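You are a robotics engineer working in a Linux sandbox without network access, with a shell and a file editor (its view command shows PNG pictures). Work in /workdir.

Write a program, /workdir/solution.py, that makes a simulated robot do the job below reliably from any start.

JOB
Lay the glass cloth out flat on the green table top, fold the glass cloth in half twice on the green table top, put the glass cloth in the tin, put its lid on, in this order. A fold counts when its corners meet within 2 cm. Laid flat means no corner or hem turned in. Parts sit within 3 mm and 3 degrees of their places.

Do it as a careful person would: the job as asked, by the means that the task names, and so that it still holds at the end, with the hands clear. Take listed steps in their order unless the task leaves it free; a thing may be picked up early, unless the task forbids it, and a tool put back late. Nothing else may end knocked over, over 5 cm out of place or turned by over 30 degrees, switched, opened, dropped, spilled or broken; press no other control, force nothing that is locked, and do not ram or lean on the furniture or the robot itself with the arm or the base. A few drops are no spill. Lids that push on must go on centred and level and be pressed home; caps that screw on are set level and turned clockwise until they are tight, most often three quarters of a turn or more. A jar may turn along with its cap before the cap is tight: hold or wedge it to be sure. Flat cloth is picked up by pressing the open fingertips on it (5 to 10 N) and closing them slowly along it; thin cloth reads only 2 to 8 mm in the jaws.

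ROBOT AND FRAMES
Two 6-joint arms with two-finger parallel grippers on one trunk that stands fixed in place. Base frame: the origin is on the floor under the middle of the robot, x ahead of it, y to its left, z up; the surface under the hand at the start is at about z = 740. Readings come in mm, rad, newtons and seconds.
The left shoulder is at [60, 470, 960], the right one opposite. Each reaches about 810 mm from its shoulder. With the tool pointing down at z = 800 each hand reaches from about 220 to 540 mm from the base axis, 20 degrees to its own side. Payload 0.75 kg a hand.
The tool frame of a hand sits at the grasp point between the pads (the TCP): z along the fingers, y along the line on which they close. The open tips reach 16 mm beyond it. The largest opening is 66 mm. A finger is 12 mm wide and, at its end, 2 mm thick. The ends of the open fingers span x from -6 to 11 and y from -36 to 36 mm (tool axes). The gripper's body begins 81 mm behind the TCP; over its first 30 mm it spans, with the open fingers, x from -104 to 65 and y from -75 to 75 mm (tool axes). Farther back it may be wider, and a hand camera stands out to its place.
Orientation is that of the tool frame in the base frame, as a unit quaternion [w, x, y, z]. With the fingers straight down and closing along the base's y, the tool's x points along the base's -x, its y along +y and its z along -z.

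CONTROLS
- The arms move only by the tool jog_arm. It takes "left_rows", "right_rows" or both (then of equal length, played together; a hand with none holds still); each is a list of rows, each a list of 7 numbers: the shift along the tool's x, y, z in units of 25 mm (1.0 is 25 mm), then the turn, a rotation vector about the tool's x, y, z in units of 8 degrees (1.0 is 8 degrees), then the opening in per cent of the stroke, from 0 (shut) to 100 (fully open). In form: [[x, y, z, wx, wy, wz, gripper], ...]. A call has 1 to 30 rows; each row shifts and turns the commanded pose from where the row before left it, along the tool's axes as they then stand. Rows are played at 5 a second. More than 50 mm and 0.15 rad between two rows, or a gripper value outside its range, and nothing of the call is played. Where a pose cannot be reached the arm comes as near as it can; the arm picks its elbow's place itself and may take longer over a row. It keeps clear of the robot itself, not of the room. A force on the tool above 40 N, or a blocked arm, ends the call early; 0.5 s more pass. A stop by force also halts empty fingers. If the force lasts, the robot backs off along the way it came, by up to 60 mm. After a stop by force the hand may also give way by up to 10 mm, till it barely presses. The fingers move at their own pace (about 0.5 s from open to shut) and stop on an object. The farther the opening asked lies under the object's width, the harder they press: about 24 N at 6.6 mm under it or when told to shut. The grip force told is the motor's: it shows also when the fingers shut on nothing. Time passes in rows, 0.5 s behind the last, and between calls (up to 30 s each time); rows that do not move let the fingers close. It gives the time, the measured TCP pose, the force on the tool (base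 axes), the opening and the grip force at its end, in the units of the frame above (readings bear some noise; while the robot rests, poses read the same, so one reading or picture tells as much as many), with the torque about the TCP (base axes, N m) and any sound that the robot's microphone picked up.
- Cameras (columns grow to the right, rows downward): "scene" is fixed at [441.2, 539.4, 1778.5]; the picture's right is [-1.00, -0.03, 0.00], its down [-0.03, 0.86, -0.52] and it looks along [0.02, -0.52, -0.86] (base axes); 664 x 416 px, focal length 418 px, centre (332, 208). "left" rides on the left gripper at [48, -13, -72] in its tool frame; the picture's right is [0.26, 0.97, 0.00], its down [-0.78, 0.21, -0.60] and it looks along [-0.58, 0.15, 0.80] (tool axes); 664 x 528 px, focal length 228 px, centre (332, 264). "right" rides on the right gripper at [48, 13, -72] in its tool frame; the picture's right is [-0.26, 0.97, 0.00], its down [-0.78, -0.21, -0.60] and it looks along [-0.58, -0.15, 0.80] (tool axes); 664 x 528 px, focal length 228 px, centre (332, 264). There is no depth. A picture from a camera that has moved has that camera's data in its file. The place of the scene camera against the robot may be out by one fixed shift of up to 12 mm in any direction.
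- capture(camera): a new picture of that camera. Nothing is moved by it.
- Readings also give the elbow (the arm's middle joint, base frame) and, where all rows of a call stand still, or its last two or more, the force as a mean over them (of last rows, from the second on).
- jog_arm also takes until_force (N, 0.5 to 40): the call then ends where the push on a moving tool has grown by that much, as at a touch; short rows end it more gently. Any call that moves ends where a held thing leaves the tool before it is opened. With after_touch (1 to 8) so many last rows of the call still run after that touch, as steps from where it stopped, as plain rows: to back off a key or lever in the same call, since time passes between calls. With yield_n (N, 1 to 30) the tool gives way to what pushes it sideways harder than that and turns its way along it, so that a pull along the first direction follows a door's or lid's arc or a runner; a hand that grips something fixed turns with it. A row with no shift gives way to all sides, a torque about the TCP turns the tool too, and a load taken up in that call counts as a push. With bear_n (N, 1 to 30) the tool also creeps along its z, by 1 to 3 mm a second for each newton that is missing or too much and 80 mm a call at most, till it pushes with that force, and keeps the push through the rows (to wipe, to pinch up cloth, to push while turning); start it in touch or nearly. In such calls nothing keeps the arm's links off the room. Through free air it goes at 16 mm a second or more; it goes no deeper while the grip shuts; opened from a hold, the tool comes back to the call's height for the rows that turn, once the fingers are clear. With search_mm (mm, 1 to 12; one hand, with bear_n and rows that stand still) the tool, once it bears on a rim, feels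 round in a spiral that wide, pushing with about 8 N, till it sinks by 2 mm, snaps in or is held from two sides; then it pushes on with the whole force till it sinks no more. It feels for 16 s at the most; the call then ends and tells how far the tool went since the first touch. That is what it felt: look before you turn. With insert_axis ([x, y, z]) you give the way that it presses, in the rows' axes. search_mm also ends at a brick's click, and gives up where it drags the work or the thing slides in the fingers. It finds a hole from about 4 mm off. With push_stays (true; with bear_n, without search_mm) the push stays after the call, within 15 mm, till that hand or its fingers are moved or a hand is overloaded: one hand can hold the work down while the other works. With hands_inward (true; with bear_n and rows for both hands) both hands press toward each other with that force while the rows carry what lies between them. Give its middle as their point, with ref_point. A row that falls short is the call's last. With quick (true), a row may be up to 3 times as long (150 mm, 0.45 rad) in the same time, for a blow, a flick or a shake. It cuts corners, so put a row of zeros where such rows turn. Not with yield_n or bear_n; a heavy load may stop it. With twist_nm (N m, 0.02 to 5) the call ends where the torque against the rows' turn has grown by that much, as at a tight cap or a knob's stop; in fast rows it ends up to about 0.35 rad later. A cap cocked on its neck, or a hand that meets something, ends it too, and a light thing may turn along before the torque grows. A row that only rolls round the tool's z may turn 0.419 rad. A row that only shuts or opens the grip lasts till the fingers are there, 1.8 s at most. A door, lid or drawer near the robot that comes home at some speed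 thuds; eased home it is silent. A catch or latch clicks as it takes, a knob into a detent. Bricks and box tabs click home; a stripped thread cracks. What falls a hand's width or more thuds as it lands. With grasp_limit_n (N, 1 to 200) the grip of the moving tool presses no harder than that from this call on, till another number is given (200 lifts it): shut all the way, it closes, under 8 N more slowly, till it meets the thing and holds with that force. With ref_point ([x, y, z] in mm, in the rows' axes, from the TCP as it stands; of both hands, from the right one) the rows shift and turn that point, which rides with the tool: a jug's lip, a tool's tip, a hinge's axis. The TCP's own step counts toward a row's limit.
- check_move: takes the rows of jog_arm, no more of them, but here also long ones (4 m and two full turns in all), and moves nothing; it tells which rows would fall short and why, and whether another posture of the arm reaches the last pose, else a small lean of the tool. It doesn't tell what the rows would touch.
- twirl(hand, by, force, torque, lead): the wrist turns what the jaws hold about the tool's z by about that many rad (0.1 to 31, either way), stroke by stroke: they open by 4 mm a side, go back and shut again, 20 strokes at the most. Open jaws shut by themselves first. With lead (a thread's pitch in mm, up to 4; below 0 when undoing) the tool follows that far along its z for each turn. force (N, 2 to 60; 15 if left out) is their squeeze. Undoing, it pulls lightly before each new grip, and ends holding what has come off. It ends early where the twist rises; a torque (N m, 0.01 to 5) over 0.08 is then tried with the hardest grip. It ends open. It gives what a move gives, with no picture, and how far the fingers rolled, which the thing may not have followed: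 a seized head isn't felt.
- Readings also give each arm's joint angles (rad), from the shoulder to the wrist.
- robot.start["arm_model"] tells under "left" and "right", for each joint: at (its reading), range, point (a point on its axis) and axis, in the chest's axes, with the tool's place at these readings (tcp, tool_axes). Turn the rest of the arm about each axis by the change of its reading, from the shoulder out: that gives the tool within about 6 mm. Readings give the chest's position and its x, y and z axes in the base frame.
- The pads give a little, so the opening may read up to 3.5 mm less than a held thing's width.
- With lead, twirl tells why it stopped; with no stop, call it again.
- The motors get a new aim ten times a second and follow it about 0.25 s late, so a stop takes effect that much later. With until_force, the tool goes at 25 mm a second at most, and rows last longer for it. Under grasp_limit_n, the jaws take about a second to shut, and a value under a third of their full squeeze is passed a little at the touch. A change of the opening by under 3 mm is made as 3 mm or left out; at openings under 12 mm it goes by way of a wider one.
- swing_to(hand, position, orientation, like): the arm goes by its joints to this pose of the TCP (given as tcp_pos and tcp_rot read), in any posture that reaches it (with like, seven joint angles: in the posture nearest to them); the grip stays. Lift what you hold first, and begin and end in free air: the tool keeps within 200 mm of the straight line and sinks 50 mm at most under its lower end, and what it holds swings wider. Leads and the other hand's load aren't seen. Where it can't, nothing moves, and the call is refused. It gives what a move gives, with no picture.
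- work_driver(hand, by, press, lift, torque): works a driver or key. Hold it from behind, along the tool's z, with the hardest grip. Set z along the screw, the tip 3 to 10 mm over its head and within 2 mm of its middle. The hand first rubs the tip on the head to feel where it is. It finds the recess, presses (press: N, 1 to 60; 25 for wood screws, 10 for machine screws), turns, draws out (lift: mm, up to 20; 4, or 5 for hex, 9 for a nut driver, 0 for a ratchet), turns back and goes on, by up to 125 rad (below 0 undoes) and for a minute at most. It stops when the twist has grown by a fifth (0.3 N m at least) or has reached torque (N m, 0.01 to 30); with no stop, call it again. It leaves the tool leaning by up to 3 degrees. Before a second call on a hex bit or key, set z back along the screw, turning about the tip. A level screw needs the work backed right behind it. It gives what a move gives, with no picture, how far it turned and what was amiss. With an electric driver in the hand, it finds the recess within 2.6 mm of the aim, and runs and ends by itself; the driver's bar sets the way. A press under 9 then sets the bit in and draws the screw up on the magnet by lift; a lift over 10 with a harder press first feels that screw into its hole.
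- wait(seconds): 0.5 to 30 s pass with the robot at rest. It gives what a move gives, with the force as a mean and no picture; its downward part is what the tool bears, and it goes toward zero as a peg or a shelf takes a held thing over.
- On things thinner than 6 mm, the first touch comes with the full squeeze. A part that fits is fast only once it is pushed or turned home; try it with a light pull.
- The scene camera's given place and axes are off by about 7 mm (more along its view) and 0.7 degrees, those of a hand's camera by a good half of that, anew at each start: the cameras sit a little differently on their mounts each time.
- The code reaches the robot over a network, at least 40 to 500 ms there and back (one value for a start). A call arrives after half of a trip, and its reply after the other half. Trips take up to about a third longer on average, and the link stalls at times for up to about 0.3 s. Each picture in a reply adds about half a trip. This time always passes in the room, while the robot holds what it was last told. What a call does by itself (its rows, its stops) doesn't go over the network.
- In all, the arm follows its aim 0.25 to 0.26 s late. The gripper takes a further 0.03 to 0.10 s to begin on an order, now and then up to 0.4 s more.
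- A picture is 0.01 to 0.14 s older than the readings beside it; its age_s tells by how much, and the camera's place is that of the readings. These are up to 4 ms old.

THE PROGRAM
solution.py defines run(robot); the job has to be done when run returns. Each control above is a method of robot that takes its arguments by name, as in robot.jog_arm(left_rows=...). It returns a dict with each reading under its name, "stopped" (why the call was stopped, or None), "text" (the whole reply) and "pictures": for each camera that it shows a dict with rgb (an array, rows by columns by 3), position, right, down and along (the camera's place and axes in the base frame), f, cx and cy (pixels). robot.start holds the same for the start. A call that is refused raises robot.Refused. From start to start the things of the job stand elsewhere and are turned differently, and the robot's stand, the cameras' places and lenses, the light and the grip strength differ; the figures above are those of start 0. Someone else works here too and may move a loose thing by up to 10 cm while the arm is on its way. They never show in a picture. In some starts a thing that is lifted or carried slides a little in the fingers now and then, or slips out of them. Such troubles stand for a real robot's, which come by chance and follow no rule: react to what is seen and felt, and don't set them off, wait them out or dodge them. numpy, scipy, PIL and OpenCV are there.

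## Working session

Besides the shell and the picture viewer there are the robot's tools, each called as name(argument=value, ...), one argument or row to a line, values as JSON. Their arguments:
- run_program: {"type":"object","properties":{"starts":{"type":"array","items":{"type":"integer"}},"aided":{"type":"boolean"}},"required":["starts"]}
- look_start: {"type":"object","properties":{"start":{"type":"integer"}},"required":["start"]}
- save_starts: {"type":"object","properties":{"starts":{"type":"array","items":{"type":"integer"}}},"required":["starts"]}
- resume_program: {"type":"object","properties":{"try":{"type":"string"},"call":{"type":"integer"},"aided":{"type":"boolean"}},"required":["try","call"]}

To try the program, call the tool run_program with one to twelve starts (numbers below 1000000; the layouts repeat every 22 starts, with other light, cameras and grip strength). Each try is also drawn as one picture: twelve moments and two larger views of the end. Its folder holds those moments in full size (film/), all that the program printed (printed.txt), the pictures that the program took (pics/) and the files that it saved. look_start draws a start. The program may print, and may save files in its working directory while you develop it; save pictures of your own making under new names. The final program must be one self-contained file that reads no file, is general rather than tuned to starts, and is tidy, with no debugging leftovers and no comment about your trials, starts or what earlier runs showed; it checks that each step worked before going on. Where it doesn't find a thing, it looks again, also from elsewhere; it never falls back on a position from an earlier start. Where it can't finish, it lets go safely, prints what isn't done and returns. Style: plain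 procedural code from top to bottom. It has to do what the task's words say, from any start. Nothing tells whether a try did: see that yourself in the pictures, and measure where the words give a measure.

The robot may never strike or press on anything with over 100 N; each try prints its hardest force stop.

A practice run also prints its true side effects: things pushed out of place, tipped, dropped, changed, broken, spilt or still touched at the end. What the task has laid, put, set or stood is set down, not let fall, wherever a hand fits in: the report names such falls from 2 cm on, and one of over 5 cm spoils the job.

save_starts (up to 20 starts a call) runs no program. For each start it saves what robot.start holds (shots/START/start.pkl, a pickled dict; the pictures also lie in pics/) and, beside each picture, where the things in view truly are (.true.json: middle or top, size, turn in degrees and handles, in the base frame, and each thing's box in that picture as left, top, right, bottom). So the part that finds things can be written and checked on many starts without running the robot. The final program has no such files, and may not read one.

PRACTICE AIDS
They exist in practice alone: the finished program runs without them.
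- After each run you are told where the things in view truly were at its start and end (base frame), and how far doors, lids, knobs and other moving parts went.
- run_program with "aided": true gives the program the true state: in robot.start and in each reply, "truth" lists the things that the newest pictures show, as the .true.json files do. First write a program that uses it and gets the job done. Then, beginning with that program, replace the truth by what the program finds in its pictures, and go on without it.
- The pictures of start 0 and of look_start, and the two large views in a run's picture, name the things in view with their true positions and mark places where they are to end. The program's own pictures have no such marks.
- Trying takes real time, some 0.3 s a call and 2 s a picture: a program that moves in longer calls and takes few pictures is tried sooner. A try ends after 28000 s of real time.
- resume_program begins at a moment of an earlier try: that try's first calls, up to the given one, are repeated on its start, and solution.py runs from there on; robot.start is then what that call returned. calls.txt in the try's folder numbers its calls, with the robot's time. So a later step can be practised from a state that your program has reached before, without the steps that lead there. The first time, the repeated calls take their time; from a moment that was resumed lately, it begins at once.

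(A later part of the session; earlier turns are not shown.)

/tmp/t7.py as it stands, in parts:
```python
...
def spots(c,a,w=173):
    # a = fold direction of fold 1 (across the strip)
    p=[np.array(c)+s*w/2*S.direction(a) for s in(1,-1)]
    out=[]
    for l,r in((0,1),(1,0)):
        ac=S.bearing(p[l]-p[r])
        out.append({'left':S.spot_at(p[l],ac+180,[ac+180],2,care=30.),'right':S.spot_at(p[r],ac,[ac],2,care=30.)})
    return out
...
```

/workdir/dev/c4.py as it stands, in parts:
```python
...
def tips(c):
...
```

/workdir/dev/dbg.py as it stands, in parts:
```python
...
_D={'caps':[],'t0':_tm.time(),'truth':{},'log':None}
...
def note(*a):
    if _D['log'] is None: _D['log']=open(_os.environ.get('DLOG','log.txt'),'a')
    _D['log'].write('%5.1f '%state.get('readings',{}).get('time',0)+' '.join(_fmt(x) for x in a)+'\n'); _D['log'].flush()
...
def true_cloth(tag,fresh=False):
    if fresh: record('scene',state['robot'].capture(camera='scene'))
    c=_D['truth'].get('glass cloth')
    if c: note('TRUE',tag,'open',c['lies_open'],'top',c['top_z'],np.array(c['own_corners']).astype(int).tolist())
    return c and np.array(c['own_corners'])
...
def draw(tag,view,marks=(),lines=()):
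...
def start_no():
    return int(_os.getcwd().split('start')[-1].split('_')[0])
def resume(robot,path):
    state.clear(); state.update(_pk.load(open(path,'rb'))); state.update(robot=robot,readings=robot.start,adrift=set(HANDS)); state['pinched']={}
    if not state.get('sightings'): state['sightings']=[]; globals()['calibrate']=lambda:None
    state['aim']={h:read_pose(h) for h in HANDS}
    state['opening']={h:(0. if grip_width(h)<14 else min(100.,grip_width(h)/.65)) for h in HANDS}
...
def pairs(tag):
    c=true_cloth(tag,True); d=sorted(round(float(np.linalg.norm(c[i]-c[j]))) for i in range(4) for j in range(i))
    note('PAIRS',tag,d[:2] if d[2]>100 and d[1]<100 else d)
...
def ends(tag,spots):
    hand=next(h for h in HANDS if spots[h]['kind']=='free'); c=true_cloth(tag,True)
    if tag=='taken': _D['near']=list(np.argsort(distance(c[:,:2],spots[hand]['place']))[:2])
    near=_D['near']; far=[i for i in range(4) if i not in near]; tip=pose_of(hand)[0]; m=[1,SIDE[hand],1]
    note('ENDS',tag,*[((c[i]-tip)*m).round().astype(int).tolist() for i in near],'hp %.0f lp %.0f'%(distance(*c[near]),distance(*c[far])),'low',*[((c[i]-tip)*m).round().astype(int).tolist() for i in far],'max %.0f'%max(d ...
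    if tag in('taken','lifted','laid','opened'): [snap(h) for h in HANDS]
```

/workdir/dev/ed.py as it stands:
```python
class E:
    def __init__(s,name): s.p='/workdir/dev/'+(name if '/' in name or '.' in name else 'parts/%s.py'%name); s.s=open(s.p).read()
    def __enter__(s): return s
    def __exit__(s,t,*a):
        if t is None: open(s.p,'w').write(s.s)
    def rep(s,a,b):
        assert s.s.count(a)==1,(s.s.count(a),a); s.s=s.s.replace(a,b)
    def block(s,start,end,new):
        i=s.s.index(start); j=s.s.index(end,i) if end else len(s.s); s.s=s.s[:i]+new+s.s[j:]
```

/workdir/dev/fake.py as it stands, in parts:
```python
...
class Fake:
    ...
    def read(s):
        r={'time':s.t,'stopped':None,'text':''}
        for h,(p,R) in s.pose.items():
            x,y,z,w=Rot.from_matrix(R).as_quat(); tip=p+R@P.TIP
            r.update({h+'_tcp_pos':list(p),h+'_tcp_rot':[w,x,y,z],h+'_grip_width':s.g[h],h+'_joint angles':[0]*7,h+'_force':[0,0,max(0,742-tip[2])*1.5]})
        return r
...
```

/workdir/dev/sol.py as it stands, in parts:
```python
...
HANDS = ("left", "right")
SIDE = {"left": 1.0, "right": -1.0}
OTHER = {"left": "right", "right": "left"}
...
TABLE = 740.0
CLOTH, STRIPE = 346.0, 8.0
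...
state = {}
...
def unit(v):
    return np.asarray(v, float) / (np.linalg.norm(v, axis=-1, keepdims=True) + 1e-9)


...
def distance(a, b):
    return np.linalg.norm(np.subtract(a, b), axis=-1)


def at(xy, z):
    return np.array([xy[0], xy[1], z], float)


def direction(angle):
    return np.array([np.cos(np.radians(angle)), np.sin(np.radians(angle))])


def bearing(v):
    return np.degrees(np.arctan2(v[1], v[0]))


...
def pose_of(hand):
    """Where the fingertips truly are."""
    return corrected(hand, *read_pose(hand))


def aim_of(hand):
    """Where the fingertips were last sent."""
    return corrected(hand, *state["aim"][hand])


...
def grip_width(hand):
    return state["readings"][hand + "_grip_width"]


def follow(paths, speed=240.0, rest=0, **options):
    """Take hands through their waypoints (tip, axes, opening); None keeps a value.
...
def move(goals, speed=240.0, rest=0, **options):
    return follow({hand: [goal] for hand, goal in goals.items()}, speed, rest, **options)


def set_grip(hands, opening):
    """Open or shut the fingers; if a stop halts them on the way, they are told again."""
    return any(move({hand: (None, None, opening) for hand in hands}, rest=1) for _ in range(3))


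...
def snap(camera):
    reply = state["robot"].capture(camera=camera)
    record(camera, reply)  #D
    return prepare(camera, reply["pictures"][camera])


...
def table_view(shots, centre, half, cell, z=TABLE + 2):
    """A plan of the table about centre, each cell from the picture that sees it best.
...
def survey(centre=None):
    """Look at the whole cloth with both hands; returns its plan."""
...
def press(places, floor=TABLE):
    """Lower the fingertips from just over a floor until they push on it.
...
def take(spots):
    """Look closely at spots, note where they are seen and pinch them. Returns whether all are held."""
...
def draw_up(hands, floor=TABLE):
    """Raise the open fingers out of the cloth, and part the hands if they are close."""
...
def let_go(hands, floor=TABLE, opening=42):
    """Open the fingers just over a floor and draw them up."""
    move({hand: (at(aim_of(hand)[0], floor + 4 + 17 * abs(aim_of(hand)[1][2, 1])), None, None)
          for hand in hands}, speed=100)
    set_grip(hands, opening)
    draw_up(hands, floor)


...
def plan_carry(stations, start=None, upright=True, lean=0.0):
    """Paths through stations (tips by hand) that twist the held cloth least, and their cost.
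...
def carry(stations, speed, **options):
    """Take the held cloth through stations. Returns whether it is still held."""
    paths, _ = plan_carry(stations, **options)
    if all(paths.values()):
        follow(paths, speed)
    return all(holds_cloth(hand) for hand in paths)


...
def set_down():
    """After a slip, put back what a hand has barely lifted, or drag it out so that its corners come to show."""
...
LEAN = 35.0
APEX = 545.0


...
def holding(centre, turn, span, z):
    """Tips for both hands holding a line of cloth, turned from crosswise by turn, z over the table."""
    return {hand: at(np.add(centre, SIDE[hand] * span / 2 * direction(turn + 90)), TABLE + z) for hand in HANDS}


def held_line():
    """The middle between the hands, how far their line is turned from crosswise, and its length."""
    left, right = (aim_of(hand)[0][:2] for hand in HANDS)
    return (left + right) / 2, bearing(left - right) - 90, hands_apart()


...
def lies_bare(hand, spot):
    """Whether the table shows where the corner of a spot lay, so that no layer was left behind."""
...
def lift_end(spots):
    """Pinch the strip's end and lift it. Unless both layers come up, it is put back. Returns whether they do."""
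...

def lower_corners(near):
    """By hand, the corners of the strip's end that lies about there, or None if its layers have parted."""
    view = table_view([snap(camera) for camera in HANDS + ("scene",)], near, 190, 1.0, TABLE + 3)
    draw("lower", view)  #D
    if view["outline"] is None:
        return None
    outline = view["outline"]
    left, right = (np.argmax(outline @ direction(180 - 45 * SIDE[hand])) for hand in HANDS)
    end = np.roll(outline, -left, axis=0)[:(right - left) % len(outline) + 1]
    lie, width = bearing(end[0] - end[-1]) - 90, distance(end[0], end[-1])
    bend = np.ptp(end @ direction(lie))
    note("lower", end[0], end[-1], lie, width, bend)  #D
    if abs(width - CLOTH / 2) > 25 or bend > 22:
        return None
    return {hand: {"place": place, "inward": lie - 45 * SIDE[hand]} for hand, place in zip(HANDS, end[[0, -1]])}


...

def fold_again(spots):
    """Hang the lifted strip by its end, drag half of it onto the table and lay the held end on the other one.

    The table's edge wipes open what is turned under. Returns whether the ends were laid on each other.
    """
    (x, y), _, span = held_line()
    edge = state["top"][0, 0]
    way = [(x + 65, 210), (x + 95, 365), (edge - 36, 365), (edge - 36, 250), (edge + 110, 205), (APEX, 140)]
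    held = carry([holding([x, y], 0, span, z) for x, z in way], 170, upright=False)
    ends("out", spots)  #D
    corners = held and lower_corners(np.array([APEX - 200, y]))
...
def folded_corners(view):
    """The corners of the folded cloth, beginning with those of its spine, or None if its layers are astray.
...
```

```bash
cd /workdir; cat dev/parts/p7.py; cat dev/x25.py; cat dev/curl.py
```

```text
# ---------------------------------------------------------------- into the tin

TIN_FLOOR = 744.0


def runway():
    """The bearing in which the tin's left wall faces, and where before it the folded cloth is to wait."""
    facing = 90 + wrapped(state["tin"][2], 90)
    return facing, state["tin"][:2] + (TIN_HALF + 72 + CLOTH / 4) * direction(facing)


def spine_spot(corners):
    """The spot in the middle of the folded cloth's spine; the fingers close across it."""
    near_left, near_right = (corner["place"] for corner in corners[:2])
    inward = bearing(near_left - near_right) - 90
    return dict(spot_at((near_left + near_right) / 2, inward, [inward], "pad", care=3.0), heading=inward + 90)


def draw_into_tin(spot):
    """Draw the folded cloth by its spine over the tin's wall, so that its layers stay on each other.

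    Returns whether it was pinched.
    """
    park(["left"])
    if not take({"right": spot}):
        return False
    pairs("PADTAKEN"); note("grips", grip_width("right")); snap("right")  #D
    tin, facing = state["tin"], runway()[0]
    end = CLOTH / 4 - 12
    stations = [{"right": at(tin[:2] + ahead * direction(facing), z)} for ahead, z in (
        (TIN_HALF + 78, TABLE + 38), (TIN_HALF + 30, TIN_RIM + 32), (TIN_HALF - 20, TIN_RIM + 30),
        (30, TIN_RIM + 8), (-30, TIN_FLOOR + 28), (10 - end, TIN_FLOOR + 16), (-end, TIN_FLOOR + 12))]
    carry(stations, 90, upright=False)
    pairs("INTIN"); note("grips", grip_width("right"))  #D
    let_go(["right"], TIN_FLOOR + 6, 26)
    return True


def lies_in_tin():
    """Look into the tin and draw in what hangs over its rim. Returns whether the cloth is in it."""
    for _ in range(4):
        measure_tin(state["tin"])
        tin = state["tin"]
        view = table_view([snap("right")], tin, 230, 1.0, TIN_RIM)
        draw("tin", view); pairs("TIN")  #D
        if view["outline"] is None or square_distance(view["centre"], tin) > TIN_HALF:
            return False
        off_centre = square_distance(view["outline"], tin)
        note("in tin", off_centre.max(), view["area"] / CLOTH ** 2)  #D
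        if off_centre.max() < TIN_HALF - 2:
            return True
        outward = unit(view["outline"][off_centre > TIN_HALF - 3].mean(axis=0) - tin[:2])
        pull = min(off_centre.max() - TIN_HALF + 30, 70)
        slide(either_hand(tin[:2] + pull / 2 * outward), tin[:2], -pull * outward, TIN_FLOOR)
    raise Unfinished("the cloth hangs over the tin's rim")


# ---------------------------------------------------------------- putting the lid on

SEATED = 41.0


def seen_from_above(kind, near, lift=0.0, tin=None):
    """The place (x, y, yaw) and lift of the tin or lid as the right hand's camera alone has them, or None.

    A tin (place, lift) under the lid may show beside it.
    """
    shot = snap("right")
    edge = blue_blobs(shot)[1]
    edge = edge[square_distance(on_plane(shot, edge, lift + (TIN_RIM if kind == "tin" else LID_PLATE)), near) < 135]
    true_thing("tin"); true_thing("tin lid")  #D
    if len(edge) < 100:
        return None
    off_tin = hull_distance(project(shot, solid("tin", *tin)), edge) if tin else np.inf

    def misfits(values):
        off = hull_distance(project(shot, solid(kind, values, values[3])), edge)
        return np.r_[np.minimum(off, off_tin), (values[3] - lift) / 2]

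    fit = least_squares(misfits, np.r_[near, lift], loss="soft_l1", f_scale=0.5)
    note("above", kind, fit.x, np.percentile(np.abs(fit.fun), [50, 75, 90]), len(edge))  #D
    return (fit.x[:3], fit.x[3]) if np.percentile(np.abs(fit.fun), 75) < 1.5 else None


def meeting_place():
    """Where the lid lies within reach of both hands."""
    return np.array([345.0, max(0.0, beside_tin() + LID_HALF + 22), 0.0])


def put_lid_back():
    """Take the lid that the right hand holds off the tin and set it down on the table."""
    high = KNOB_TOP + SEATED + 22
    follow({"right": [(at(aim_of("right")[0], high), None, None), (at(meeting_place(), high), None, None),
                      (at(meeting_place(), KNOB_TOP - 16), None, None)]}, speed=100)
    let_go_of_knob()


def let_go_of_knob():
    set_grip(["right"], 50)
    move({"right": (aim_of("right")[0] + 80 * UP, None, STROKE)}, speed=150)


def hand_lid_over():
    """Put the lid on the table where the right hand gets at it. Returns its place."""
    for _ in range(5):
        park(HANDS)
        lid = locate("lid")
        if distance(lid[:2], state["tin"][:2]) < 190:
            take_knob("right", state["tin"], SEATED + 5, meeting_place())
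            put_lid_back()
        elif distance(lid[:2], meeting_place()[:2]) > 40 and lid[1] > meeting_place()[1] - 40:
            shift_lid("left", lid, [meeting_place()])
        else:
            return lid
    raise Unfinished("the lid cannot be brought to the tin")


def set_lid_on(lid, goal):
    """Carry the lid low to the tin and set it down on it at goal. Returns whether it got there."""
    lid = take_knob("right", lid)
    lid = (seen_from_above("lid", lid) or [lid])[0]
    start, turn = pose_of("right")[0], about_z(wrapped(goal[2] - lid[2], 90))
    tip, axes = at(goal, SEATED) + turn @ (start - at(lid, 0)), turn @ aim_of("right")[1]
    gap = square_distance(solid("lid", lid)[:, :2], goal).min() - TIN_HALF - 35
    beside = start + max(gap, 0) * at(unit(goal[:2] - lid[:2]), 0)
    follow({"right": [(start + 30 * UP, None, None), (beside + 30 * UP, None, None)]}, speed=150)
    if holds_knob("right"):
        follow({"right": [(at(beside, tip[2] + 40), None, None), (tip + 40 * UP, axes, None)]}, speed=150)
        come_down("right", tip + 16 * UP, axes, tolerance=1.5)
        move({"right": (aim_of("right")[0] - 11 * UP, None, None)}, speed=40, rest=2)
        note("lowered", pose_of("right")[0] - tip, upward_force("right"))  #D
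    arrived = holds_knob("right")
    let_go_of_knob()
    return arrived


def nudge_lid(lid, shift):
    """Shift the lid on the tin by closing the fingers round where its knob should be."""
    heading = azimuth("right", lid) + wrapped(bearing(shift) + 90 - azimuth("right", lid), 180)
    axes, z = tool_axes(heading), KNOB_TOP + SEATED - 13
    travel({"right": (at(lid, z + 75), axes, STROKE)})
    come_down("right", at(lid, z), axes, tolerance=6.0)
    lid = (seen_from_above("lid", lid, SEATED) or [lid])[0]
    come_down("right", at(lid[:2] + shift, z), axes, tolerance=1.0)
    set_grip(["right"], KNOB_WIDTH + 14)
    set_grip(["right"], KNOB_WIDTH - 2)
    seen_from_above("lid", lid, SEATED); note("nudged", lid, shift, pose_of("right")[0], grip_width("right"))  #D
    let_go_of_knob()


def put_lid_on():
    """Put the lid on the tin and nudge it until it has sunk in where the tin stands.

    Both are measured from one and the same pose. A lid that lies level but far off
    is hooked over the tin's wall; it is set on anew, with an allowance for the miss.
    """
    def look(kind, *where):
        follow({"right": [(lookout + [0, 20, -40], about_z(6) @ axes, STROKE), (lookout, axes, None)]}, rest=2)
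        return seen_from_above(kind, *where) or (None, None)

    allowance = np.zeros(3)
    for _ in range(5):
        lid = hand_lid_over()
        measure_tin(state["tin"])
        lookout, axes = at(state["tin"], TIN_RIM + 190), tool_axes(heading_of(knob_axes("right", lid)))
        tin, rim = look("tin", state["tin"])
        if tin is None or not set_lid_on(lid, tin + allowance):
            continue
        for nudges in range(6):
            lid, lift = look("lid", tin, rim + SEATED, (tin, rim))
            note("LID", lid is not None and (lid - tin, lift - rim))  #D
            if lid is None:
                break
            off, sunk = distance(lid[:2], tin[:2]), lift < rim + SEATED + 1.8
            if sunk and off < 2.0 and abs(lid[2] - tin[2]) < 2:
                return
            if nudges == 0 and off < 14:
                allowance += 0.7 * (tin - lid)
            if off > (5.5 if sunk else 12) or abs(lid[2] - tin[2]) > 2:
                break
            nudge_lid(lid, max(off, 0 if sunk else 2.5) * unit(tin[:2] - lid[:2]))
    raise Unfinished("the lid does not sit square on the tin")

def tell(tag,hand='left',pics='lr'):
    c=true_cloth(tag,True); tip=pose_of(hand)[0]
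    if 'near' not in _D: _D['near']=list(np.argsort(c[:,0])[:2])
    near=_D['near']; far=[i for i in range(4) if i not in near]
    note('ENDS',tag,'top',*[c[i].astype(int).tolist() for i in near],'low',*[c[i].astype(int).tolist() for i in far],'hp %.0f lp %.0f'%(distance(*c[near]),distance(*c[far])),'max %.0f xy %.0f'%(max(distance(a,b) for a in c for b in c),max(distance(a[:2],b[:2]) for a in c for b in c)),'tip',tip.round().astype(int).tolist(),posture(pose_of(hand)[1]),'g',[grip_width(h) for h in HANDS])
    for h in HANDS:
        if h[0] in pics: snap(h)
    return c[near],c[far]
def strip(robot):
    resume(robot,'/workdir/runs/043_start6/state_r3.pkl'); state['pinched']={}
    view=table_view([snap(c) for c in HANDS+('scene',)],np.array([458.,0]),330,1.5); cs=folded_corners(view)
    tell('before',pics=''); return view,cs
def still(n=2): move({h:(None,None,None) for h in HANDS},rest=n)
def run(robot):
    view,cs=strip(robot); spots=end_spots(cs)
    if not take(spots): return
    tell('taken'); (x,y),lie,span=held_line()
    C=lambda pts,sp=100,lean=0: carry([holding([x,y],0,span,z) for x,z in pts],sp,upright=False,lean=-lean)
    C([(x+25,60),(280,130),(215,185)]); _,low=tell('out',pics=''); xf=low[:,0].mean(); y=low[:,1].mean()-14-span/2
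    C([(xf-150,160)],lean=10); C([(xf-80,125),(xf-30,75),(xf-14,35)],lean=30); still(); _,low=tell('near'); xf=low[:,0].mean()
    tr=np.mean([aim_of(h)[0]-pose_of(h)[0] for h in HANDS],axis=0); y+=tr[1]
    C([(xf-10+tr[0],15)],50,lean=30); still(); tell('laid')
    set_grip(HANDS,32); tell('opened')
    move({h:(aim_of(h)[0]+[40,0,50],None,None) for h in HANDS},speed=80); top,low=tell('up',pics='')
    travel({'left':parking('left'),'right':viewpoint('right',at(low[0],750),170,heading=60,low=45)}); tell('look',pics='r')
    c=low.mean(axis=0); ax=tool_axes(0,40)
    travel({'right':parking('right'),'left':(np.array([c[0]-60,c[1]-14,800]),ax,8)})
    come_down('left',np.array([c[0]-55,c[1]-14,752.]),ax,2.); tell('start',pics='l')
    a=aim_of('left')[0]; move({'left':(a+[60,0,-3],None,None)},speed=50,rest=2); tell('mid',pics='l')
    move({'left':(a+[90,0,-7],None,None)},speed=50,rest=2); tell('end',pics='l')
    draw_up(['left']); top,low=tell('ploughed',pics='')
    travel({'left':viewpoint('left',at(low[0],750),170,heading=-90,low=50)}); tell('look2',pics='l')
import sys,re,glob,numpy as np
for run in sys.argv[1:]:
  for d in sorted(glob.glob('/workdir/runs/%s_start*'%run)):
    lays=[];last=None;prev=None;k=0
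    for l in open(d+'/log.txt'):
        w=l.split()
        if w[1]=='lay': lays.append('in' if float(w[2])>float(w[3]) else 'OUT')
        if w[1]=='TRUE' and w[2]=='survey': last=np.array(eval(l[l.index('[['):]))
        if w[1]=='ROUND':
            f=int(w[2])
            if f==1 and prev is not None and prev[0]==0:
                c0,c1=prev[1],last; o=np.argsort(c0[:,0]); near=sorted(o[:2],key=lambda i:-c0[i,1]); far=sorted(o[2:],key=lambda i:-c0[i,1])
                print(d[-11:],'%-22s'%'-'.join(lays),'flat near',c0[near,2]-741,'far',c0[far,2]-741,'| strip near-half',c1[near,2]-741,'far-half',c1[far,2]-741,' d',[(c1[a]-c1[b])[:2].tolist() for a,b in zip(far,near)]); lays=[]
            prev=(f,last)
```

```bash
cd /workdir; grep -E "ENDS|closed|lifted|pressed" runs/046_start6/log.txt | cut -c1-260; sed -i "s/last=np.array(eval(l\[l.index('\[\['):\]))/last=np.array([float(v) for v in re.findall(r'-?[0-9.]+',l[l.index('(('):])][:12]).reshape(4,3).astype(int)/" dev/curl.py; python3 dev/curl.py 042 043 044 2>&1 | cut -c1-200; cat dev/dbg.py
```

```text
141.1 ENDS before top (289 89 753) (290 89 754) low (632 70 747) (634 71 752) hp 1 lp 5 max 345 xy 345 tip (455 185 1004) hd -90 tl 15 ro -1 g (66.0 66.0)
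154.8 pressed left=([-0.25 4.4 -0.79] 6.6) right=([-2.68 -1.16 4.7] 12.7)
164.6 closed left=([15.8 0.07 -0.24] 3.1) right=([16.9 1.51 5.0] 7.8)
166.2 lifted (3.1 6.8)
166.2 ENDS taken top (311 84 766) (314 88 773) low (632 71 747) (633 73 751) hp 9 lp 5 max 323 xy 322 tip (308 77 743) hd 86 tl 1 ro -1 g (3.1 6.8)
170.1 ENDS out top (220 89 933) (223 90 939) low (433 95 747) (434 97 751) hp 7 lp 5 max 285 xy 214 tip (216 78 911) hd 86 tl -8 ro 1 g (3.1 4.3)
176.1 ENDS near top (425 92 786) (430 93 788) low (434 95 747) (434 96 753) hp 5 lp 6 max 41 xy 10 tip (411 82 765) hd 85 tl -11 ro 31 g (3.1 4.0)
179.3 ENDS laid top (440 94 765) (445 94 768) low (431 95 741) (433 97 743) hp 6 lp 3 max 30 xy 14 tip (425 81 746) hd 85 tl -17 ro 31 g (3.4 4.3)
181.0 ENDS opened top (452 93 765) (457 93 767) low (433 96 745) (434 99 747) hp 5 lp 4 max 33 xy 24 tip (424 82 748) hd 84 tl -17 ro 31 g (29.8 30.7)
183.0 ENDS up top (458 95 743) (464 98 741) low (434 96 741) (435 99 743) hp 7 lp 4 max 30 xy 30 tip (455 82 792) hd 84 tl -18 ro 29 g (31.6 32.5)
/042_start0 in-OUT                 flat near [ 4 11] far [0 4] | strip near-half [0 0] far-half [1 8]  d [[1, -3], [0, -3]]
/042_start1 in-OUT-in              flat near [2 0] far [1 2] | strip near-half [ 1 16] far-half [ 4 26]  d [[1, -7], [18, -19]]
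/042_start1 in-in-OUT              flat near [0 6] far [ 5 14] | strip near-half [3 0] far-half [ 5 20]  d [[3, 3], [2, 11]]
042_start10 in-OUT                 flat near [0 4] far [ 2 11] | strip near-half [4 0] far-half [ 9 14]  d [[1, -1], [1, 5]]
042_start10 in-in-in-OUT-in        flat near [4 2] far [8 0] | strip near-half [3 0] far-half [12 15]  d [[2, -2], [-7, 5]]
042_start13 in                     flat near [ 3 10] far [0 5] | strip near-half [0 0] far-half [ 2 11]  d [[0, 2], [0, 2]]
042_start13 in-in                  flat near [17 13] far [0 6] | strip near-half [0 0] far-half [1 4]  d [[34, -21], [-1, -20]]
/042_start2 in-OUT-in-in           flat near [-3 16] far [10  0] | strip near-half [0 0] far-half [10  0]  d [[27, -4], [28, 3]]
/042_start3 in-OUT                 flat near [0 9] far [0 9] | strip near-half [2 0] far-half [ 3 17]  d [[2, -5], [-1, 3]]
/042_start3 in-in-in-OUT           flat near [9 0] far [0 0] | strip near-half [3 5] far-half [5 6]  d [[1, -4], [2, -2]]
/042_start4 in-OUT                 flat near [4 2] far [9 2] | strip near-half [0 7] far-half [11  8]  d [[-3, -9], [1, 0]]
/042_start5 in-in-OUT              flat near [ 3 10] far [0 6] | strip near-half [0 3] far-half [ 0 25]  d [[2, -2], [11, -3]]
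/042_start5 in-OUT-in-OUT-in       flat near [9 8] far [ 0 17] | strip near-half [0 3] far-half [ 2 23]  d [[-12, -13], [-1, 8]]
/042_start6 in-OUT                 flat near [0 1] far [0 3] | strip near-half [19  7] far-half [24  9]  d [[22, 2], [5, -1]]
/042_start7 in-OUT                 flat near [2 8] far [ 0 10] | strip near-half [2 3] far-half [ 4 11]  d [[1, 0], [6, 4]]
/042_start9 in-in                  flat near [ 3 11] far [ 0 11] | strip near-half [0 0] far-half [ 2 11]  d [[5, 10], [20, 7]]
/042_start9 in-OUT                 flat near [6 0] far [1 0] | strip near-half [0 4] far-half [3 4]  d [[6, 2], [3, 6]]
/043_start0 in-OUT                 flat near [0 1] far [1 3] | strip near-half [0 4] far-half [3 7]  d [[2, -8], [4, -5]]
/043_start1 in-OUT                 flat near [0 6] far [5 4] | strip near-half [2 0] far-half [4 8]  d [[22, -12], [3, -12]]
/043_start1 in-OUT                 flat near [3 1] far [12  0] | strip near-half [3 0] far-half [15  4]  d [[-1, 2], [3, 8]]
043_start10 in                     flat near [ 0 10] far [1 4] | strip near-half [5 1] far-half [6 6]  d [[0, -2], [0, -1]]
043_start13 in-OUT-OUT             flat near [3 0] far [0 4] | strip near-half [0 1] far-half [3 8]  d [[6, -13], [1, -2]]
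043_start13 in-OUT-in              flat near [0 0] far [1 0] | strip near-half [2 5] far-half [4 6]  d [[2, 2], [-1, 5]]
043_start16 in-in-in               flat near [9 5] far [ 7 12] | strip near-half [0 2] far-half [12 15]  d [[1, 2], [-15, 19]]
/043_start2 in-OUT-in              flat near [ 8 16] far [0 1] | strip near-half [0 0] far-half [ 3 11]  d [[1, -5], [4, 4]]
/043_start3 in-OUT                 flat near [0 6] far [0 0] | strip near-half [4 0] far-half [6 4]  d [[1, -1], [8, 7]]
/043_start3 in-in-in-OUT           flat near [4 0] far [ 0 12] | strip near-half [2 8] far-half [ 3 18]  d [[3, 2], [1, 10]]
/043_start5 in-OUT                 flat near [2 0] far [0 3] | strip near-half [2 0] far-half [ 0 19]  d [[267, 108], [-2, -19]]
/043_start5 in-in-OUT              flat near [3 1] far [0 5] | strip near-half [0 7] far-half [ 2 11]  d [[1, -9], [2, -1]]
/043_start6 in                     flat near [0 3] far [0 8] | strip near-half [13  5] far-half [14 10]  d [[1, -2], [1, -3]]
/043_start6 in-OUT                 flat near [ 4 10] far [0 8] | strip near-half [0 0] far-half [ 1 10]  d [[2, -8], [5, 0]]
/043_start7 in                     flat near [0 0] far [1 7] | strip near-half [2 2] far-half [ 4 13]  d [[-1, 1], [7, 3]]
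/043_start7 in-OUT-in              flat near [7 0] far [ 0 11] | strip near-half [0 1] far-half [ 1 13]  d [[0, 1], [-10, 10]]
/043_start9 in                     flat near [2 3] far [ 0 11] | strip near-half [1 0] far-half [ 7 14]  d [[-2, -3], [5, 0]]
/044_start0 in-OUT-in              flat near [2 5] far [5 4] | strip near-half [0 5] far-half [ 8 24]  d [[0, -6], [9, -5]]
/044_start1 in-OUT                 flat near [ 0 11] far [0 8] | strip near-half [0 0] far-half [ 2 16]  d [[1, -6], [3, -1]]
044_start10 in-OUT-in              flat near [0 0] far [1 3] | strip near-half [9 8] far-half [ 8 10]  d [[1, -6], [2, 1]]
044_start13 in-OUT-in              flat near [8 6] far [0 2] | strip near-half [0 0] far-half [3 5]  d [[4, -11], [5, -4]]
/044_start2 in-in-in-OUT-in        flat near [ 9 25] far [6 4] | strip near-half [0 0] far-half [10  5]  d [[-3, -3], [5, 4]]
/044_start3 in-OUT                 flat near [5 2] far [0 0] | strip near-half [3 0] far-half [3 0]  d [[11, 2], [28, 6]]
/044_start3 in-OUT                 flat near [3 5] far [9 4] | strip near-half [0 0] far-half [12  9]  d [[1, 2], [-1, 3]]
/044_start3 in                     flat near [4 0] far [0 0] | strip near-half [0 0] far-half [2 0]  d [[6, 0], [5, -4]]
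/044_start4 in-OUT                 flat near [ 2 12] far [12  0] | strip near-half [ 1 19] far-half [15 19]  d [[-4, 0], [16, -1]]
/044_start6 in-OUT-in              flat near [5 0] far [11  0] | strip near-half [0 2] far-half [13  0]  d [[-5, 4], [17, 8]]
/044_start7 in-OUT                 flat near [3 8] far [17  3] | strip near-half [3 8] far-half [20 11]  d [[17, -16], [13, -18]]
/044_start9 in                     flat near [8 6] far [0 9] | strip near-half [0 0] far-half [ 3 11]  d [[-2, -2], [-2, 1]]
/044_start9 in                     flat near [1 2] far [13  1] | strip near-half [6 2] far-half [13  3]  d [[1, 3], [4, -4]]

# ---- debugging only
import pickle as _pk, time as _tm, os as _os
_D={'caps':[],'t0':_tm.time(),'truth':{},'log':None}
def _fmt(x):
    if isinstance(x,np.ndarray): return '['+' '.join(_fmt(v) for v in x)+']'
    if isinstance(x,(float,np.floating)): return '%.1f'%x if abs(x)>=3 else '%.2f'%x
    if isinstance(x,(list,tuple)): return '('+' '.join(_fmt(v) for v in x)+')'
    if isinstance(x,dict): return ' '.join('%s=%s'%(k,_fmt(v)) for k,v in x.items())
    return str(x)
def note(*a):
    if _D['log'] is None: _D['log']=open(_os.environ.get('DLOG','log.txt'),'a')
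    _D['log'].write('%5.1f '%state.get('readings',{}).get('time',0)+' '.join(_fmt(x) for x in a)+'\n'); _D['log'].flush()
def posture(R):
    h,r,t=Rotation.from_matrix(R@np.diag([-1.,1,-1])).as_euler('ZXY',degrees=True); return 'hd %.0f tl %.0f ro %.0f'%(h,-t,r)
def trace(hands):
    r=state['readings']; _D['calls']=_D.get('calls',0)+1
    for h in hands:
        p,R=pose_of(h); a=aim_of(h)[0]
        note('  .',h[0],p,'lag',p-a,posture(R),'F',np.array(r[h+'_force']),'g',r[h+'_grip_width'],'w%.0f'%(_tm.time()-_D['t0']))
def record(camera,reply):
    for t in reply.get('truth') or []:
        if 'centre' in t: _D['truth'][t['name']]=t
    _D['caps'].append(dict(cam=camera,truth=reply.get('truth'),read={k:v for k,v in state['readings'].items() if k not in('pictures','text','truth','arm_model')},pic={k:v for k,v in reply['pictures'][camera].items() if k!='rgb'},
       cal=dict(offsets={k:v.copy() for k,v in state['offsets'].items()},mount=dict(state['mount']),tin=state.get('tin'),top=state.get('top'))))
    _pk.dump(_D['caps'],open('caps.pkl','wb'))
def true_cloth(tag,fresh=False):
    if fresh: record('scene',state['robot'].capture(camera='scene'))
    c=_D['truth'].get('glass cloth')
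    if c: note('TRUE',tag,'open',c['lies_open'],'top',c['top_z'],np.array(c['own_corners']).astype(int).tolist())
    return c and np.array(c['own_corners'])
def true_thing(name):
    t=_D['truth'].get(name)
    if t: note('TRUE',name,t['centre'],t['yaw'],'tilt',t['tilt'])
def draw(tag,view,marks=(),lines=()):
    im=view['rgb'].copy(); im[~view['known']]//=2
    def px(p): return tuple(int(round(v)) for v in ((np.array(p[:2])-view['origin'])/view['cell']))
    if view.get('outline') is not None:
        for p in view['outline']: 
            u=px(p)
            if 0<=u[1]<im.shape[0] and 0<=u[0]<im.shape[1]: im[u[1],u[0]]=(255,255,0)
    for m in marks: cv2.circle(im,px(m),3,(255,0,255),1)
    for a,b in lines: cv2.line(im,px(a),px(b),(0,0,255),1)
    c=_D['truth'].get('glass cloth')
    im=cv2.resize(im,(330,330),interpolation=cv2.INTER_AREA if im.shape[0]>330 else cv2.INTER_LINEAR); k=330/view['rgb'].shape[0]
    im=np.ascontiguousarray(im.transpose(1,0,2)[::-1,::-1])
    if c:
        for i,p in enumerate(c['own_corners']):
            u=px(p); u=(int(330-u[1]*k),int(330-u[0]*k)); cv2.drawMarker(im,u,(0,0,0),cv2.MARKER_CROSS,7); cv2.putText(im,str(i),(u[0]+3,u[1]-3),0,.4,(0,0,0))
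    _D['n']=_D.get('n',0)+1
    cv2.imwrite('%s%03d_%s.png'%(_os.environ.get('DPRE','d'),_D['n'],tag),im[...,::-1])
def dump_state(tag):
    d={k:v for k,v in state.items() if k not in('robot','sightings','readings','pressed')}
    d['sightings']=[dict(s,views=[({k:v for k,v in sh.items() if k not in('rgb','smooth','green','blue','white','red')},e) for sh,e in s['views']]) for s in state['sightings']]
    _pk.dump(d,open('state_%s.pkl'%tag,'wb')); note('STATE',tag)
def start_no():
    return int(_os.getcwd().split('start')[-1].split('_')[0])
def resume(robot,path):
    state.clear(); state.update(_pk.load(open(path,'rb'))); state.update(robot=robot,readings=robot.start,adrift=set(HANDS)); state['pinched']={}
    if not state.get('sightings'): state['sightings']=[]; globals()['calibrate']=lambda:None
    state['aim']={h:read_pose(h) for h in HANDS}
    state['opening']={h:(0. if grip_width(h)<14 else min(100.,grip_width(h)/.65)) for h in HANDS}
def variant(name):
    for k in range(999):
        try: _os.makedirs('/workdir/cnt/%s_%d'%(name,k)); note('VARIANT',k); return k
        except FileExistsError: pass
def closeup(tag,hand,place,half=70):
    draw(tag,table_view([snap(hand)],np.array(place[:2],float),half,0.5))
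def pairs(tag):
    c=true_cloth(tag,True); d=sorted(round(float(np.linalg.norm(c[i]-c[j]))) for i in range(4) for j in range(i))
    note('PAIRS',tag,d[:2] if d[2]>100 and d[1]<100 else d)
_D['limit']=1e9
def out_of_time():
    if state['readings']['time']>_D['limit']: raise Unfinished('debug time limit')
def ends(tag,spots):
    hand=next(h for h in HANDS if spots[h]['kind']=='free'); c=true_cloth(tag,True)
    if tag=='taken': _D['near']=list(np.argsort(distance(c[:,:2],spots[hand]['place']))[:2])
    near=_D['near']; far=[i for i in range(4) if i not in near]; tip=pose_of(hand)[0]; m=[1,SIDE[hand],1]
    note('ENDS',tag,*[((c[i]-tip)*m).round().astype(int).tolist() for i in near],'hp %.0f lp %.0f'%(distance(*c[near]),distance(*c[far])),'low',*[((c[i]-tip)*m).round().astype(int).tolist() for i in far],'max %.0f'%max(distance(a,b) for a in c for b in c),'tip',tip.round().astype(int).tolist(),'g',[grip_width(h) for h in (hand,OTHER[hand])])
    if tag in('taken','lifted','laid','opened'): [snap(h) for h in HANDS]
```

```bash
cd /workdir; cat dev/x23.py; cat dev/parts/p4.py; cat dev/build.sh
```

```text
_run,_fc,_es=run,folded_corners,end_spots
_G={'n':0,'plan':'A'}
def folded_corners(view):
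    r=_fc(view); c=true_cloth('chk'); k=2 if state['folds']==1 else 3
    d=sorted(float(np.linalg.norm((c[i]-c[j])[:k])) for i in range(4) for j in range(i))
    worst=d[1] if state['folds']==1 else d[5]; note('JUDGE',state['folds'],bool(r),worst)
    if worst>(24 if state['folds']==1 else 22): return None
    if not r:
        r=rectangle(view,state['spine']+180)
        if r: state['spine']=bearing(r[0]['place']-r[1]['place'])+90
    return r
RECIPES={'A':((2,44.,-11.,14.,2.,8.),(2,44.,-11.,12.,0.,1.)),
         'B':((2,44.,-11.,14.,4.5,8.),(2,44.,-11.,12.,0.,1.)),
         'C':((2,58.,-10.,14.,1.5,8.),(2,58.,-10.,12.,0.,1.))}
_le=lift_end
def end_spots(corners):
    PINCHES['free'],PINCHES['joined']=RECIPES[_G['plan'][_G['n']%len(_G['plan'])]]
    return _es(corners)
def lift_end(spots):
    note('TRIAL',_G['plan'][_G['n']%len(_G['plan'])]); _G['n']+=1
    return _le(spots)
STARTS=[0,1,2,3,4,5,7,9,10,13,6,16]
def run(robot):
    k=STARTS.index(start_no()); _D['limit']=520; _G['plan']=['AB','BA','CA','AC'][k%4]
    _run(robot)

# ---------------------------------------------------------------- the lid

def locate(kind):
    """The rough place of the tin or lid: from the scene camera, else from the hands."""
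    found = find(snap("scene"), kind)
    if not found:
        park(HANDS)
        found = find(snap("scene"), kind)
    for hand in HANDS:
        for y in (350, 150, -50):
            if not found:
                park([OTHER[hand]])
                travel({hand: viewpoint(hand, np.array([450.0, SIDE[hand] * y, TABLE]), 480)})
                found = find(snap(hand), kind)
    if not found:
        raise Unfinished("the %s is nowhere to be seen" % kind)
    return found[0]


def sight(kind, place, cameras):
    """Measure a thing with several cameras at once and calibrate them against it.

    Returns its place, or None if the first camera does not see it.
    """
    views = []
    for camera in cameras:
        shot = snap(camera)
        found = find(shot, kind, place)
        if found:
            views.append((shot, found[1]))
            place = found[0] if camera == cameras[0] else place
        elif camera == cameras[0]:
            return None
    state["sightings"].append({"kind": kind, "place": place, "views": views})
    calibrate()
    true_thing("tin" if kind == "tin" else "tin lid")  #D
    return state["sightings"][-1]["place"]


def measure_lid(hand, place):
    """Look at the lid from above with one hand and from the side with the other."""
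    for _ in range(3):
        target = at(place, LID_PLATE)
        travel({hand: viewpoint(hand, target, 400),
                OTHER[hand]: viewpoint(OTHER[hand], target, 560, low=39)})
        seen = sight("lid", place, (hand, OTHER[hand], "scene"))
        if seen is not None:
            return seen
        place = locate("lid")
    raise Unfinished("the lid cannot be measured")


def measure_tin(place):
    for _ in range(3):
        travel({"right": viewpoint("right", at(place, TIN_RIM), 380)})
        seen = sight("tin", place, ("right",))
        if seen is not None and np.linalg.norm(seen[:2] - place[:2]) < 45:
            state["tin"] = seen
            return
        place = locate("tin") if seen is None else seen
    raise Unfinished("the tin cannot be measured")


def holds_knob(hand):
    return abs(grip_width(hand) - KNOB_WIDTH) < 4.5


def knob_axes(hand, place):
    """The tool axes with which a hand takes the knob of a lid at that place."""
    heading = azimuth(hand, place)
    tilt = least_tilt(hand, at(place, KNOB_TOP), heading, margin=12)
    if tilt is None:
        raise Unfinished("the lid is out of reach")
    return tool_axes(heading, tilt)


def find_knob(shot, near, lift):
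    """Where the knob stands, a hole in the blue of a lid raised by lift, or None."""
    blobs, nesting = cv2.findContours(shot["blue"].astype(np.uint8), cv2.RETR_CCOMP, cv2.CHAIN_APPROX_NONE)
    for blob, (*_, parent) in zip(blobs, nesting[0] if blobs else ()):
        rim = on_plane(shot, blob[:, 0] + 0.5, (LID_PLATE + KNOB_TOP) / 2 + lift + 2)
        middle, size, _ = cv2.minAreaRect(rim.astype(np.float32))
        if parent >= 0 and 20 < min(size) < 33 and max(size) < 55 and distance(middle, near[:2]) < 90:
            return np.array(middle)
    return None


def take_knob(hand, place, lift=0.0, goal=None):
    """Grip the lid, which lies lift over the table, by its knob, in the posture for a goal. Returns where it lay."""
    for _ in range(5):
        axes, top = knob_axes(hand, place if goal is None else goal), KNOB_TOP + lift
        travel({hand: (at(place, top + 75), axes, STROKE)})
        shot = snap(hand)
        found, knob = find(shot, "lid", place, lift), find_knob(shot, place, lift)
        true_thing("tin lid"); note("knob at", knob)  #D
        if not found and knob is None:
            place = locate("lid")
            continue
        seen = found[0] if found else place
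        if knob is not None and distance(knob, seen[:2]) > 8:
            seen = np.r_[knob, seen[2]]
        place, moved = seen, distance(seen[:2], place[:2])
        if moved > 25:
            continue
        tip = at(place, top - 7) + 8 * axes[:, 2]
        come_down(hand, tip, axes, tolerance=2.5)
        set_grip([hand], 0)
        if holds_knob(hand):
            return place
        set_grip([hand], STROKE)
        move({hand: (tip + 90 * UP, axes, STROKE)})
    raise Unfinished("the lid's knob cannot be gripped")


def lid_carried_to(hand, place, goals):
    """The hand's pose that puts the gripped lid on the first goal (x, y, yaw) within reach."""
    tip, axes = pose_of(hand)
    axes = aim_of(hand)[1]
    for goal in goals:
        turns = wrapped(goal[2] - place[2], 90) + np.array([0, -90, 90])
        wanted = azimuth(hand, goal) - bearing(-axes[:, 0])
        for turn in sorted(turns, key=lambda t: abs(wrapped(t - wanted))):
            end = at(goal, 0) + about_z(turn) @ (tip - at(place, 0)), about_z(turn) @ axes
            if within_reach(hand, *end) and within_reach(hand, end[0] + 30 * UP, end[1]):
                return end
    raise Unfinished("there is no place for the lid within reach")


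def shift_lid(hand, place, goals):
    """Move the lid over the table to one of the goals, low enough not to fall."""
    for _ in range(4):
        place = take_knob(hand, place)
        tip, axes = lid_carried_to(hand, place, goals)
        follow({hand: [(aim_of(hand)[0] + 28 * UP, None, None), (tip + 24 * UP, axes, None)]}, speed=150)
        carried = holds_knob(hand)
        if carried:
            move({hand: (tip - 7 * UP, axes, None)}, speed=60)
        set_grip([hand], STROKE)
        move({hand: (tip + 95 * UP, axes, STROKE)})
        found = find(snap(hand), "lid", at(tip, goals[0][2]))
        true_thing("tin lid")  #D
        place = found[0] if found else locate("lid")
        if np.linalg.norm(place[:2] - tip[:2]) < 25 and abs(wrapped(place[2] - goals[0][2], 90)) < 12:
            return place
    raise Unfinished("the lid cannot be moved")


def beside_tin():
    """The y at which the free part of the table begins."""
    return solid("tin", state["tin"])[:, 1].max()


def make_room():
    """Find the things, choose where the cloth is to lie and put the lid aside."""
    park(HANDS)
    lid, tin = locate("lid"), locate("tin")
    lid = measure_lid("left", lid)
    measure_tin(tin)
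    state["top"] = find_table(snap("scene"))
    side = state["top"][1, 1] - LID_HALF - 6
    nearest = beside_tin() + CLOTH / 2 + 40
    state["middle"] = max(nearest, min(0.0, side - LID_HALF - CLOTH / 2 - 42))
    note("top", state["top"], "middle", state["middle"])  #D
    y = min(side, state["middle"] + CLOTH / 2 + LID_HALF + 130)
    if solid("lid", lid)[:, 1].min() < max(state["middle"], 50) + CLOTH / 2 + 60:
        lid = shift_lid("left", lid, [np.array([x, y, 0.0]) for x in (590, 570, 550, 530, 490)])
    state["lid"] = lid
#!/bin/bash
# build.sh [final|extra.py]
cd /workdir
if [ "$1" = final ]; then cat dev/parts/p*.py | grep -v '#D$' > solution.py
else cat dev/parts/p*.py dev/dbg.py $1 > solution.py; fi
cp solution.py dev/sol.py; python3 -c "import ast;ast.parse(open('solution.py').read())"
```

```bash
cd /workdir; cp -r dev/parts dev/parts_v13
PYTHONPATH=dev python3 - <<'E'
from ed import E
with E('p6') as e:
    e.block('def lower_corners(near):','def folded_corners(view):','''def far_corners(near):
    """By hand, the corners of the strip's end that lies about there, or None if its layers have parted."""
    view = table_view([snap(hand) for hand in HANDS], near + [50, 0], 135, 1.0, TABLE + 4)
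    draw("lower", view)  #D
    if view["outline"] is None:
        return None
    outline = view["outline"]
    left, right = (np.argmax(outline @ direction(45 * SIDE[hand])) for hand in HANDS)
    end = np.roll(outline, -right, axis=0)[:(left - right) % len(outline) + 1]
    lie, width = bearing(end[-1] - end[0]) - 90, distance(end[0], end[-1])
    bend = np.ptp(end @ direction(lie))
    note("lower", end[-1], end[0], lie, width, bend)  #D
    return dict(zip(HANDS, end[[-1, 0]])) if abs(width - CLOTH / 2) < 25 and bend < 22 else None


def short_of(corners, free, span, short, z):
    """Tips that hold the strip's end short of these corners and z over the table; free is the hand at the open side."""
    across = unit(corners["left"] - corners["right"])
    middle, lie = corners[free] - SIDE[free] * (14 + span / 2) * across, bearing(across) - 90
    return holding(middle - short * direction(lie), lie, span, z)


def brush_open(tips):
    """Press the fingertips on the folded cloth and part them, so that the far ones brush the pinched hem open."""
    way = at(direction(bearing(tips["left"] - tips["right"]) - 90), 0)
    paths, _ = plan_carry([{hand: at(tip, TABLE + z) for hand, tip in tips.items()} for z in (70, 24)], upright=False)
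    follow({hand: [(tip, axes, 12) for tip, axes, _ in path] for hand, path in paths.items()}, speed=100, rest=3)
    press({hand: tip[:2] for hand, tip in tips.items()}, TABLE + 4)
    ends("pressed")  #D
    follow({hand: [(aim_of(hand)[0] + 22 * share * way, None, 12 + 44 * share) for share in np.linspace(0.2, 1, 5)]
            for hand in HANDS}, rest=2)
    ends("brushed")  #D
    draw_up(HANDS)


def fold_again(free):
    """Draw the strip's lifted end toward the robot, then roll it over onto the other end.

    The fingers lean after it, so that they do not crease it. Returns whether the ends were laid on each other.
    """
    (_, y), _, span = held_line()
    held = (carry([holding([x, y], 0, span, z) for x, z in ((280, 130), (215, 185))], 100, upright=False)
            and carry([holding([FAR_END - 150, y], 0, span, 160)], 100, upright=False, lean=-10)
            and carry([holding([FAR_END - 85, y], 0, span, 112)], 100, upright=False, lean=-25))
    move({hand: (None, None, None) for hand in HANDS}, rest=1)
    ends("out")  #D
    corners = held and far_corners(np.array([FAR_END, y]))
    if not corners or not carry([short_of(corners, free, span, GRIP_DEPTH + short, z)
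                                 for short, z in ((20, 72), (4, 35))], 70, upright=False, lean=-30):
        set_down()
        return False
    move({hand: (None, None, None) for hand in HANDS}, rest=1)
    goals = short_of(corners, free, span, GRIP_DEPTH, 15)
    trail = (aim_of(free)[0] - pose_of(free)[0]) * [1, 1, 0]
    move({hand: (goals[hand] + trail, None, None) for hand in HANDS}, speed=50, rest=1)
    ends("laid"); note("AIM", trail, [pose_of(hand)[0] - goals[hand] for hand in HANDS])  #D
    set_grip(HANDS, 32)
    carry([short_of(corners, free, span, 0, 62)], 80, upright=False, lean=-25)
    ends("up")  #D
    brush_open(short_of(corners, free, span, GRIP_DEPTH + 10, 0))
    ends("done")  #D
    return True


''')
    e.rep('APEX = 545.0\n','FAR_END = 434.0\nGRIP_DEPTH = 33.0\n')
    e.block('def lift_end(spots):','def far_corners(near):','''def lift_end(spots):
    """Pinch the strip's end and lift it. Unless both layers come up, it is put back. Returns whether they do."""
    if not take(spots):
        return False
    middle, lie, span = held_line()
    ends("taken", spots)  #D
    held = carry([holding(middle + 35 * direction(lie), lie, span, 60)], 80, upright=False)
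    ends("lifted")  #D
    if held and lies_bare(open_side(), spots[open_side()]):
        return True
    carry([holding(middle - 8 * direction(lie), lie, span, 20)], 80, upright=False)
    let_go(HANDS, TABLE + 5, 34)
    return False


''')
    e.rep('def end_spots(corners):','''def open_side():
    """The hand on whose side the layers of the strip, which points at the robot, are not joined."""
    return "left" if direction(state["spine"])[1] < 0 else "right"


def end_spots(corners):''')
    e.rep('''def fold_again(free):''','def fold_again():')
    e.rep('''    (_, y), _, span = held_line()
    held = (carry''','''    ((_, y), _, span), free = held_line(), open_side()
    held = (carry''')
with E('p9') as e:
    e.rep('''fold_again(spots):
                centre = np.array([APEX - 170, centre[1]])
                state.update(folds=2, spine=0.0)''','''fold_again():
                centre = np.array([FAR_END - CLOTH / 4, centre[1]])
                state.update(folds=2, spine=180.0)''')
s=open('dev/dbg.py').read()
i=s.index('def ends(tag,spots):')
s=s[:i]+'''def ends(tag,spots=None):
    hand=open_side(); c=true_cloth(tag,True)
    if c is None: return
    if tag=='taken': _D['near']=list(np.argsort(distance(c[:,:2],spots[hand]['place']))[:2])
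    near=_D['near']; far=[i for i in range(4) if i not in near]; tip=pose_of(hand)[0]; m=[1,SIDE[hand],1]
    ref=at(c[far,:2].mean(axis=0),TABLE) if tag not in('taken','lifted') else tip
    f=lambda p:((p-ref)*m).round().astype(int).tolist()
    note('ENDS',tag,hand[0],'top',*[f(c[i]) for i in near],'low',*[f(c[i]) for i in far],'hp %.0f lp %.0f'%(distance(*c[near]),distance(*c[far])),'max %.0f xy %.0f'%(max(distance(a,b) for a in c for b in c),max(distance(a[:2],b[:2]) for a in c for b in c)),'tip',f(tip),'ref',ref.round().astype(int).tolist(),'g',[grip_width(h) for h in (hand,OTHER[hand])])
    if tag in('taken','lifted','laid','up','pressed','done'): snap(hand)
'''
open('dev/dbg.py','w').write(s)
E
cat > dev/x26.py <<'E'
def run(robot):
    n=start_no(); resume(robot,{6:'/workdir/runs/043_start6/state_r3.pkl',10:'/workdir/runs/043_start10/state_r4.pkl'}[n])
    view=table_view([snap(c) for c in HANDS+('scene',)],np.array([458.,0]),330,1.5); cs=folded_corners(view)
    pairs('before')
    if lift_end(end_spots(cs)) and fold_again():
        state.update(folds=2,spine=180.)
        view=survey(np.array([350.,0])); draw('pad',view); folded_corners(view); pairs('pad')
E
dev/build.sh dev/x26.py; grep -n "STATE r4" runs/043_start10/log.txt; sed -n 112,120p runs/043_start10/calls.txt | cut -c1-150; cat dev/t9.py | head -60
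```

```text
240:186.9 STATE r4
112 175.0 s jog_arm
113 176.5 s jog_arm
114 178.0 s jog_arm
115 182.6 s jog_arm
116 184.3 s jog_arm
117 186.9 s jog_arm
118 187.1 s capture
119 187.4 s capture
120 187.7 s capture
import sys,os,time; sys.path.insert(0,'/workdir/dev')
import fake, sol as S, numpy as np
from fake import *
op,ol,oc=S.pinch,S.let_go,S.carry
V=os.environ.get('V')
def pin(spots,axes):
    f.held=4.5; op(spots,axes); f.report('pinch')
def lg(h,*a,**k):
    f.report('end'); ol(h,*a,**k)
def ca(st,sp,**k):
    p,c=S.plan_carry(st,**k); r=oc(st,sp,**k)
    if V:
        for w in zip(*p.values()): print('      ',' | '.join(show(*x[:2]) for x in w))
    if c/len(st)>110 or f.bad or f.mingap<15: f.report('c %.0f'%(c/len(st)))
    return r
S.pinch,S.let_go,S.carry=pin,lg,ca; S.measure_tin=lambda *a:None; S.pairs=S.draw=S.dump_state=S.true_thing=S.closeup=S.ends=lambda *a:None
S.note=lambda *a:print(*a) if a[0] in('lay','slide','TRIAL') else None
S.to_middle_line=lambda *a:np.zeros(2); S.table_view=lambda *a:None; S.redness=lambda *a:np.zeros(3); S.lies_bare=lambda *a:True
def R(c,a,l,w):
    v=rect(-l/2,l/2,-w/2,w/2); v['outline']=v['outline']@S.about_z(a)[:2,:2].T+c; v['centre']=np.array(c); return v
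def prep(y0):
    global f
    f=setup(y0); S.state.update(failed=[],hung=0,pulls=0,done=0,lays=0,misses=0,folds=0,spine=0.); S.state['pinched']={}; print('==',y0)
    S.find=lambda s,k,n=None,l=0:(n,); S.state['top'][0,0]=210
    S.true_cloth=lambda *a:np.array([[0,0,900],[0,0,900],[1,0,0],[1,0,0.]])
    S.lower_corners=lambda near:{h:{'place':near+[-15,S.SIDE[h]*87],'inward':-45*S.SIDE[h]} for h in S.HANDS}
    S.state['lid']=np.array([590.,y0+370,0]); return f
if __name__=='__main__':
  for y0 in [int(a) for a in sys.argv[1:]] or (-135,-85,-35,65,165):
    prep(y0); m=S.state['middle']
    S.fold_in_half(S.middle_spots(None,S.rectangle(R([427,m],0,350,350),0))); S.park(S.HANDS)
    S.state.update(folds=1,spine=180.); v=R([400,m],0,175,350); print(bool(S._fc(v)),S.state['spine'])
    c=S.turn_strip(v); f.report('slid'); print(S.state['spine'],c)
    for plan in 'AC':
        S._G['plan']=plan; S.park(S.HANDS)
        sp=S.end_spots(S._fc(R(c,0,350,175))); print(S.lift_end(sp), S.fold_again(sp)); f.report('done')
    for sp,dx in ((0.,-65),):
        S.park(S.HANDS); S.state.update(folds=2,spine=sp); v=R(c+[dx,0],0,175,175); p=S._fc(v); fa,ce=S.runway(); S.slide(S.either_hand(v['centre'],S.wrapped(fa+180-sp)),v['centre'],ce-v['centre']); f.report('padslid')
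```

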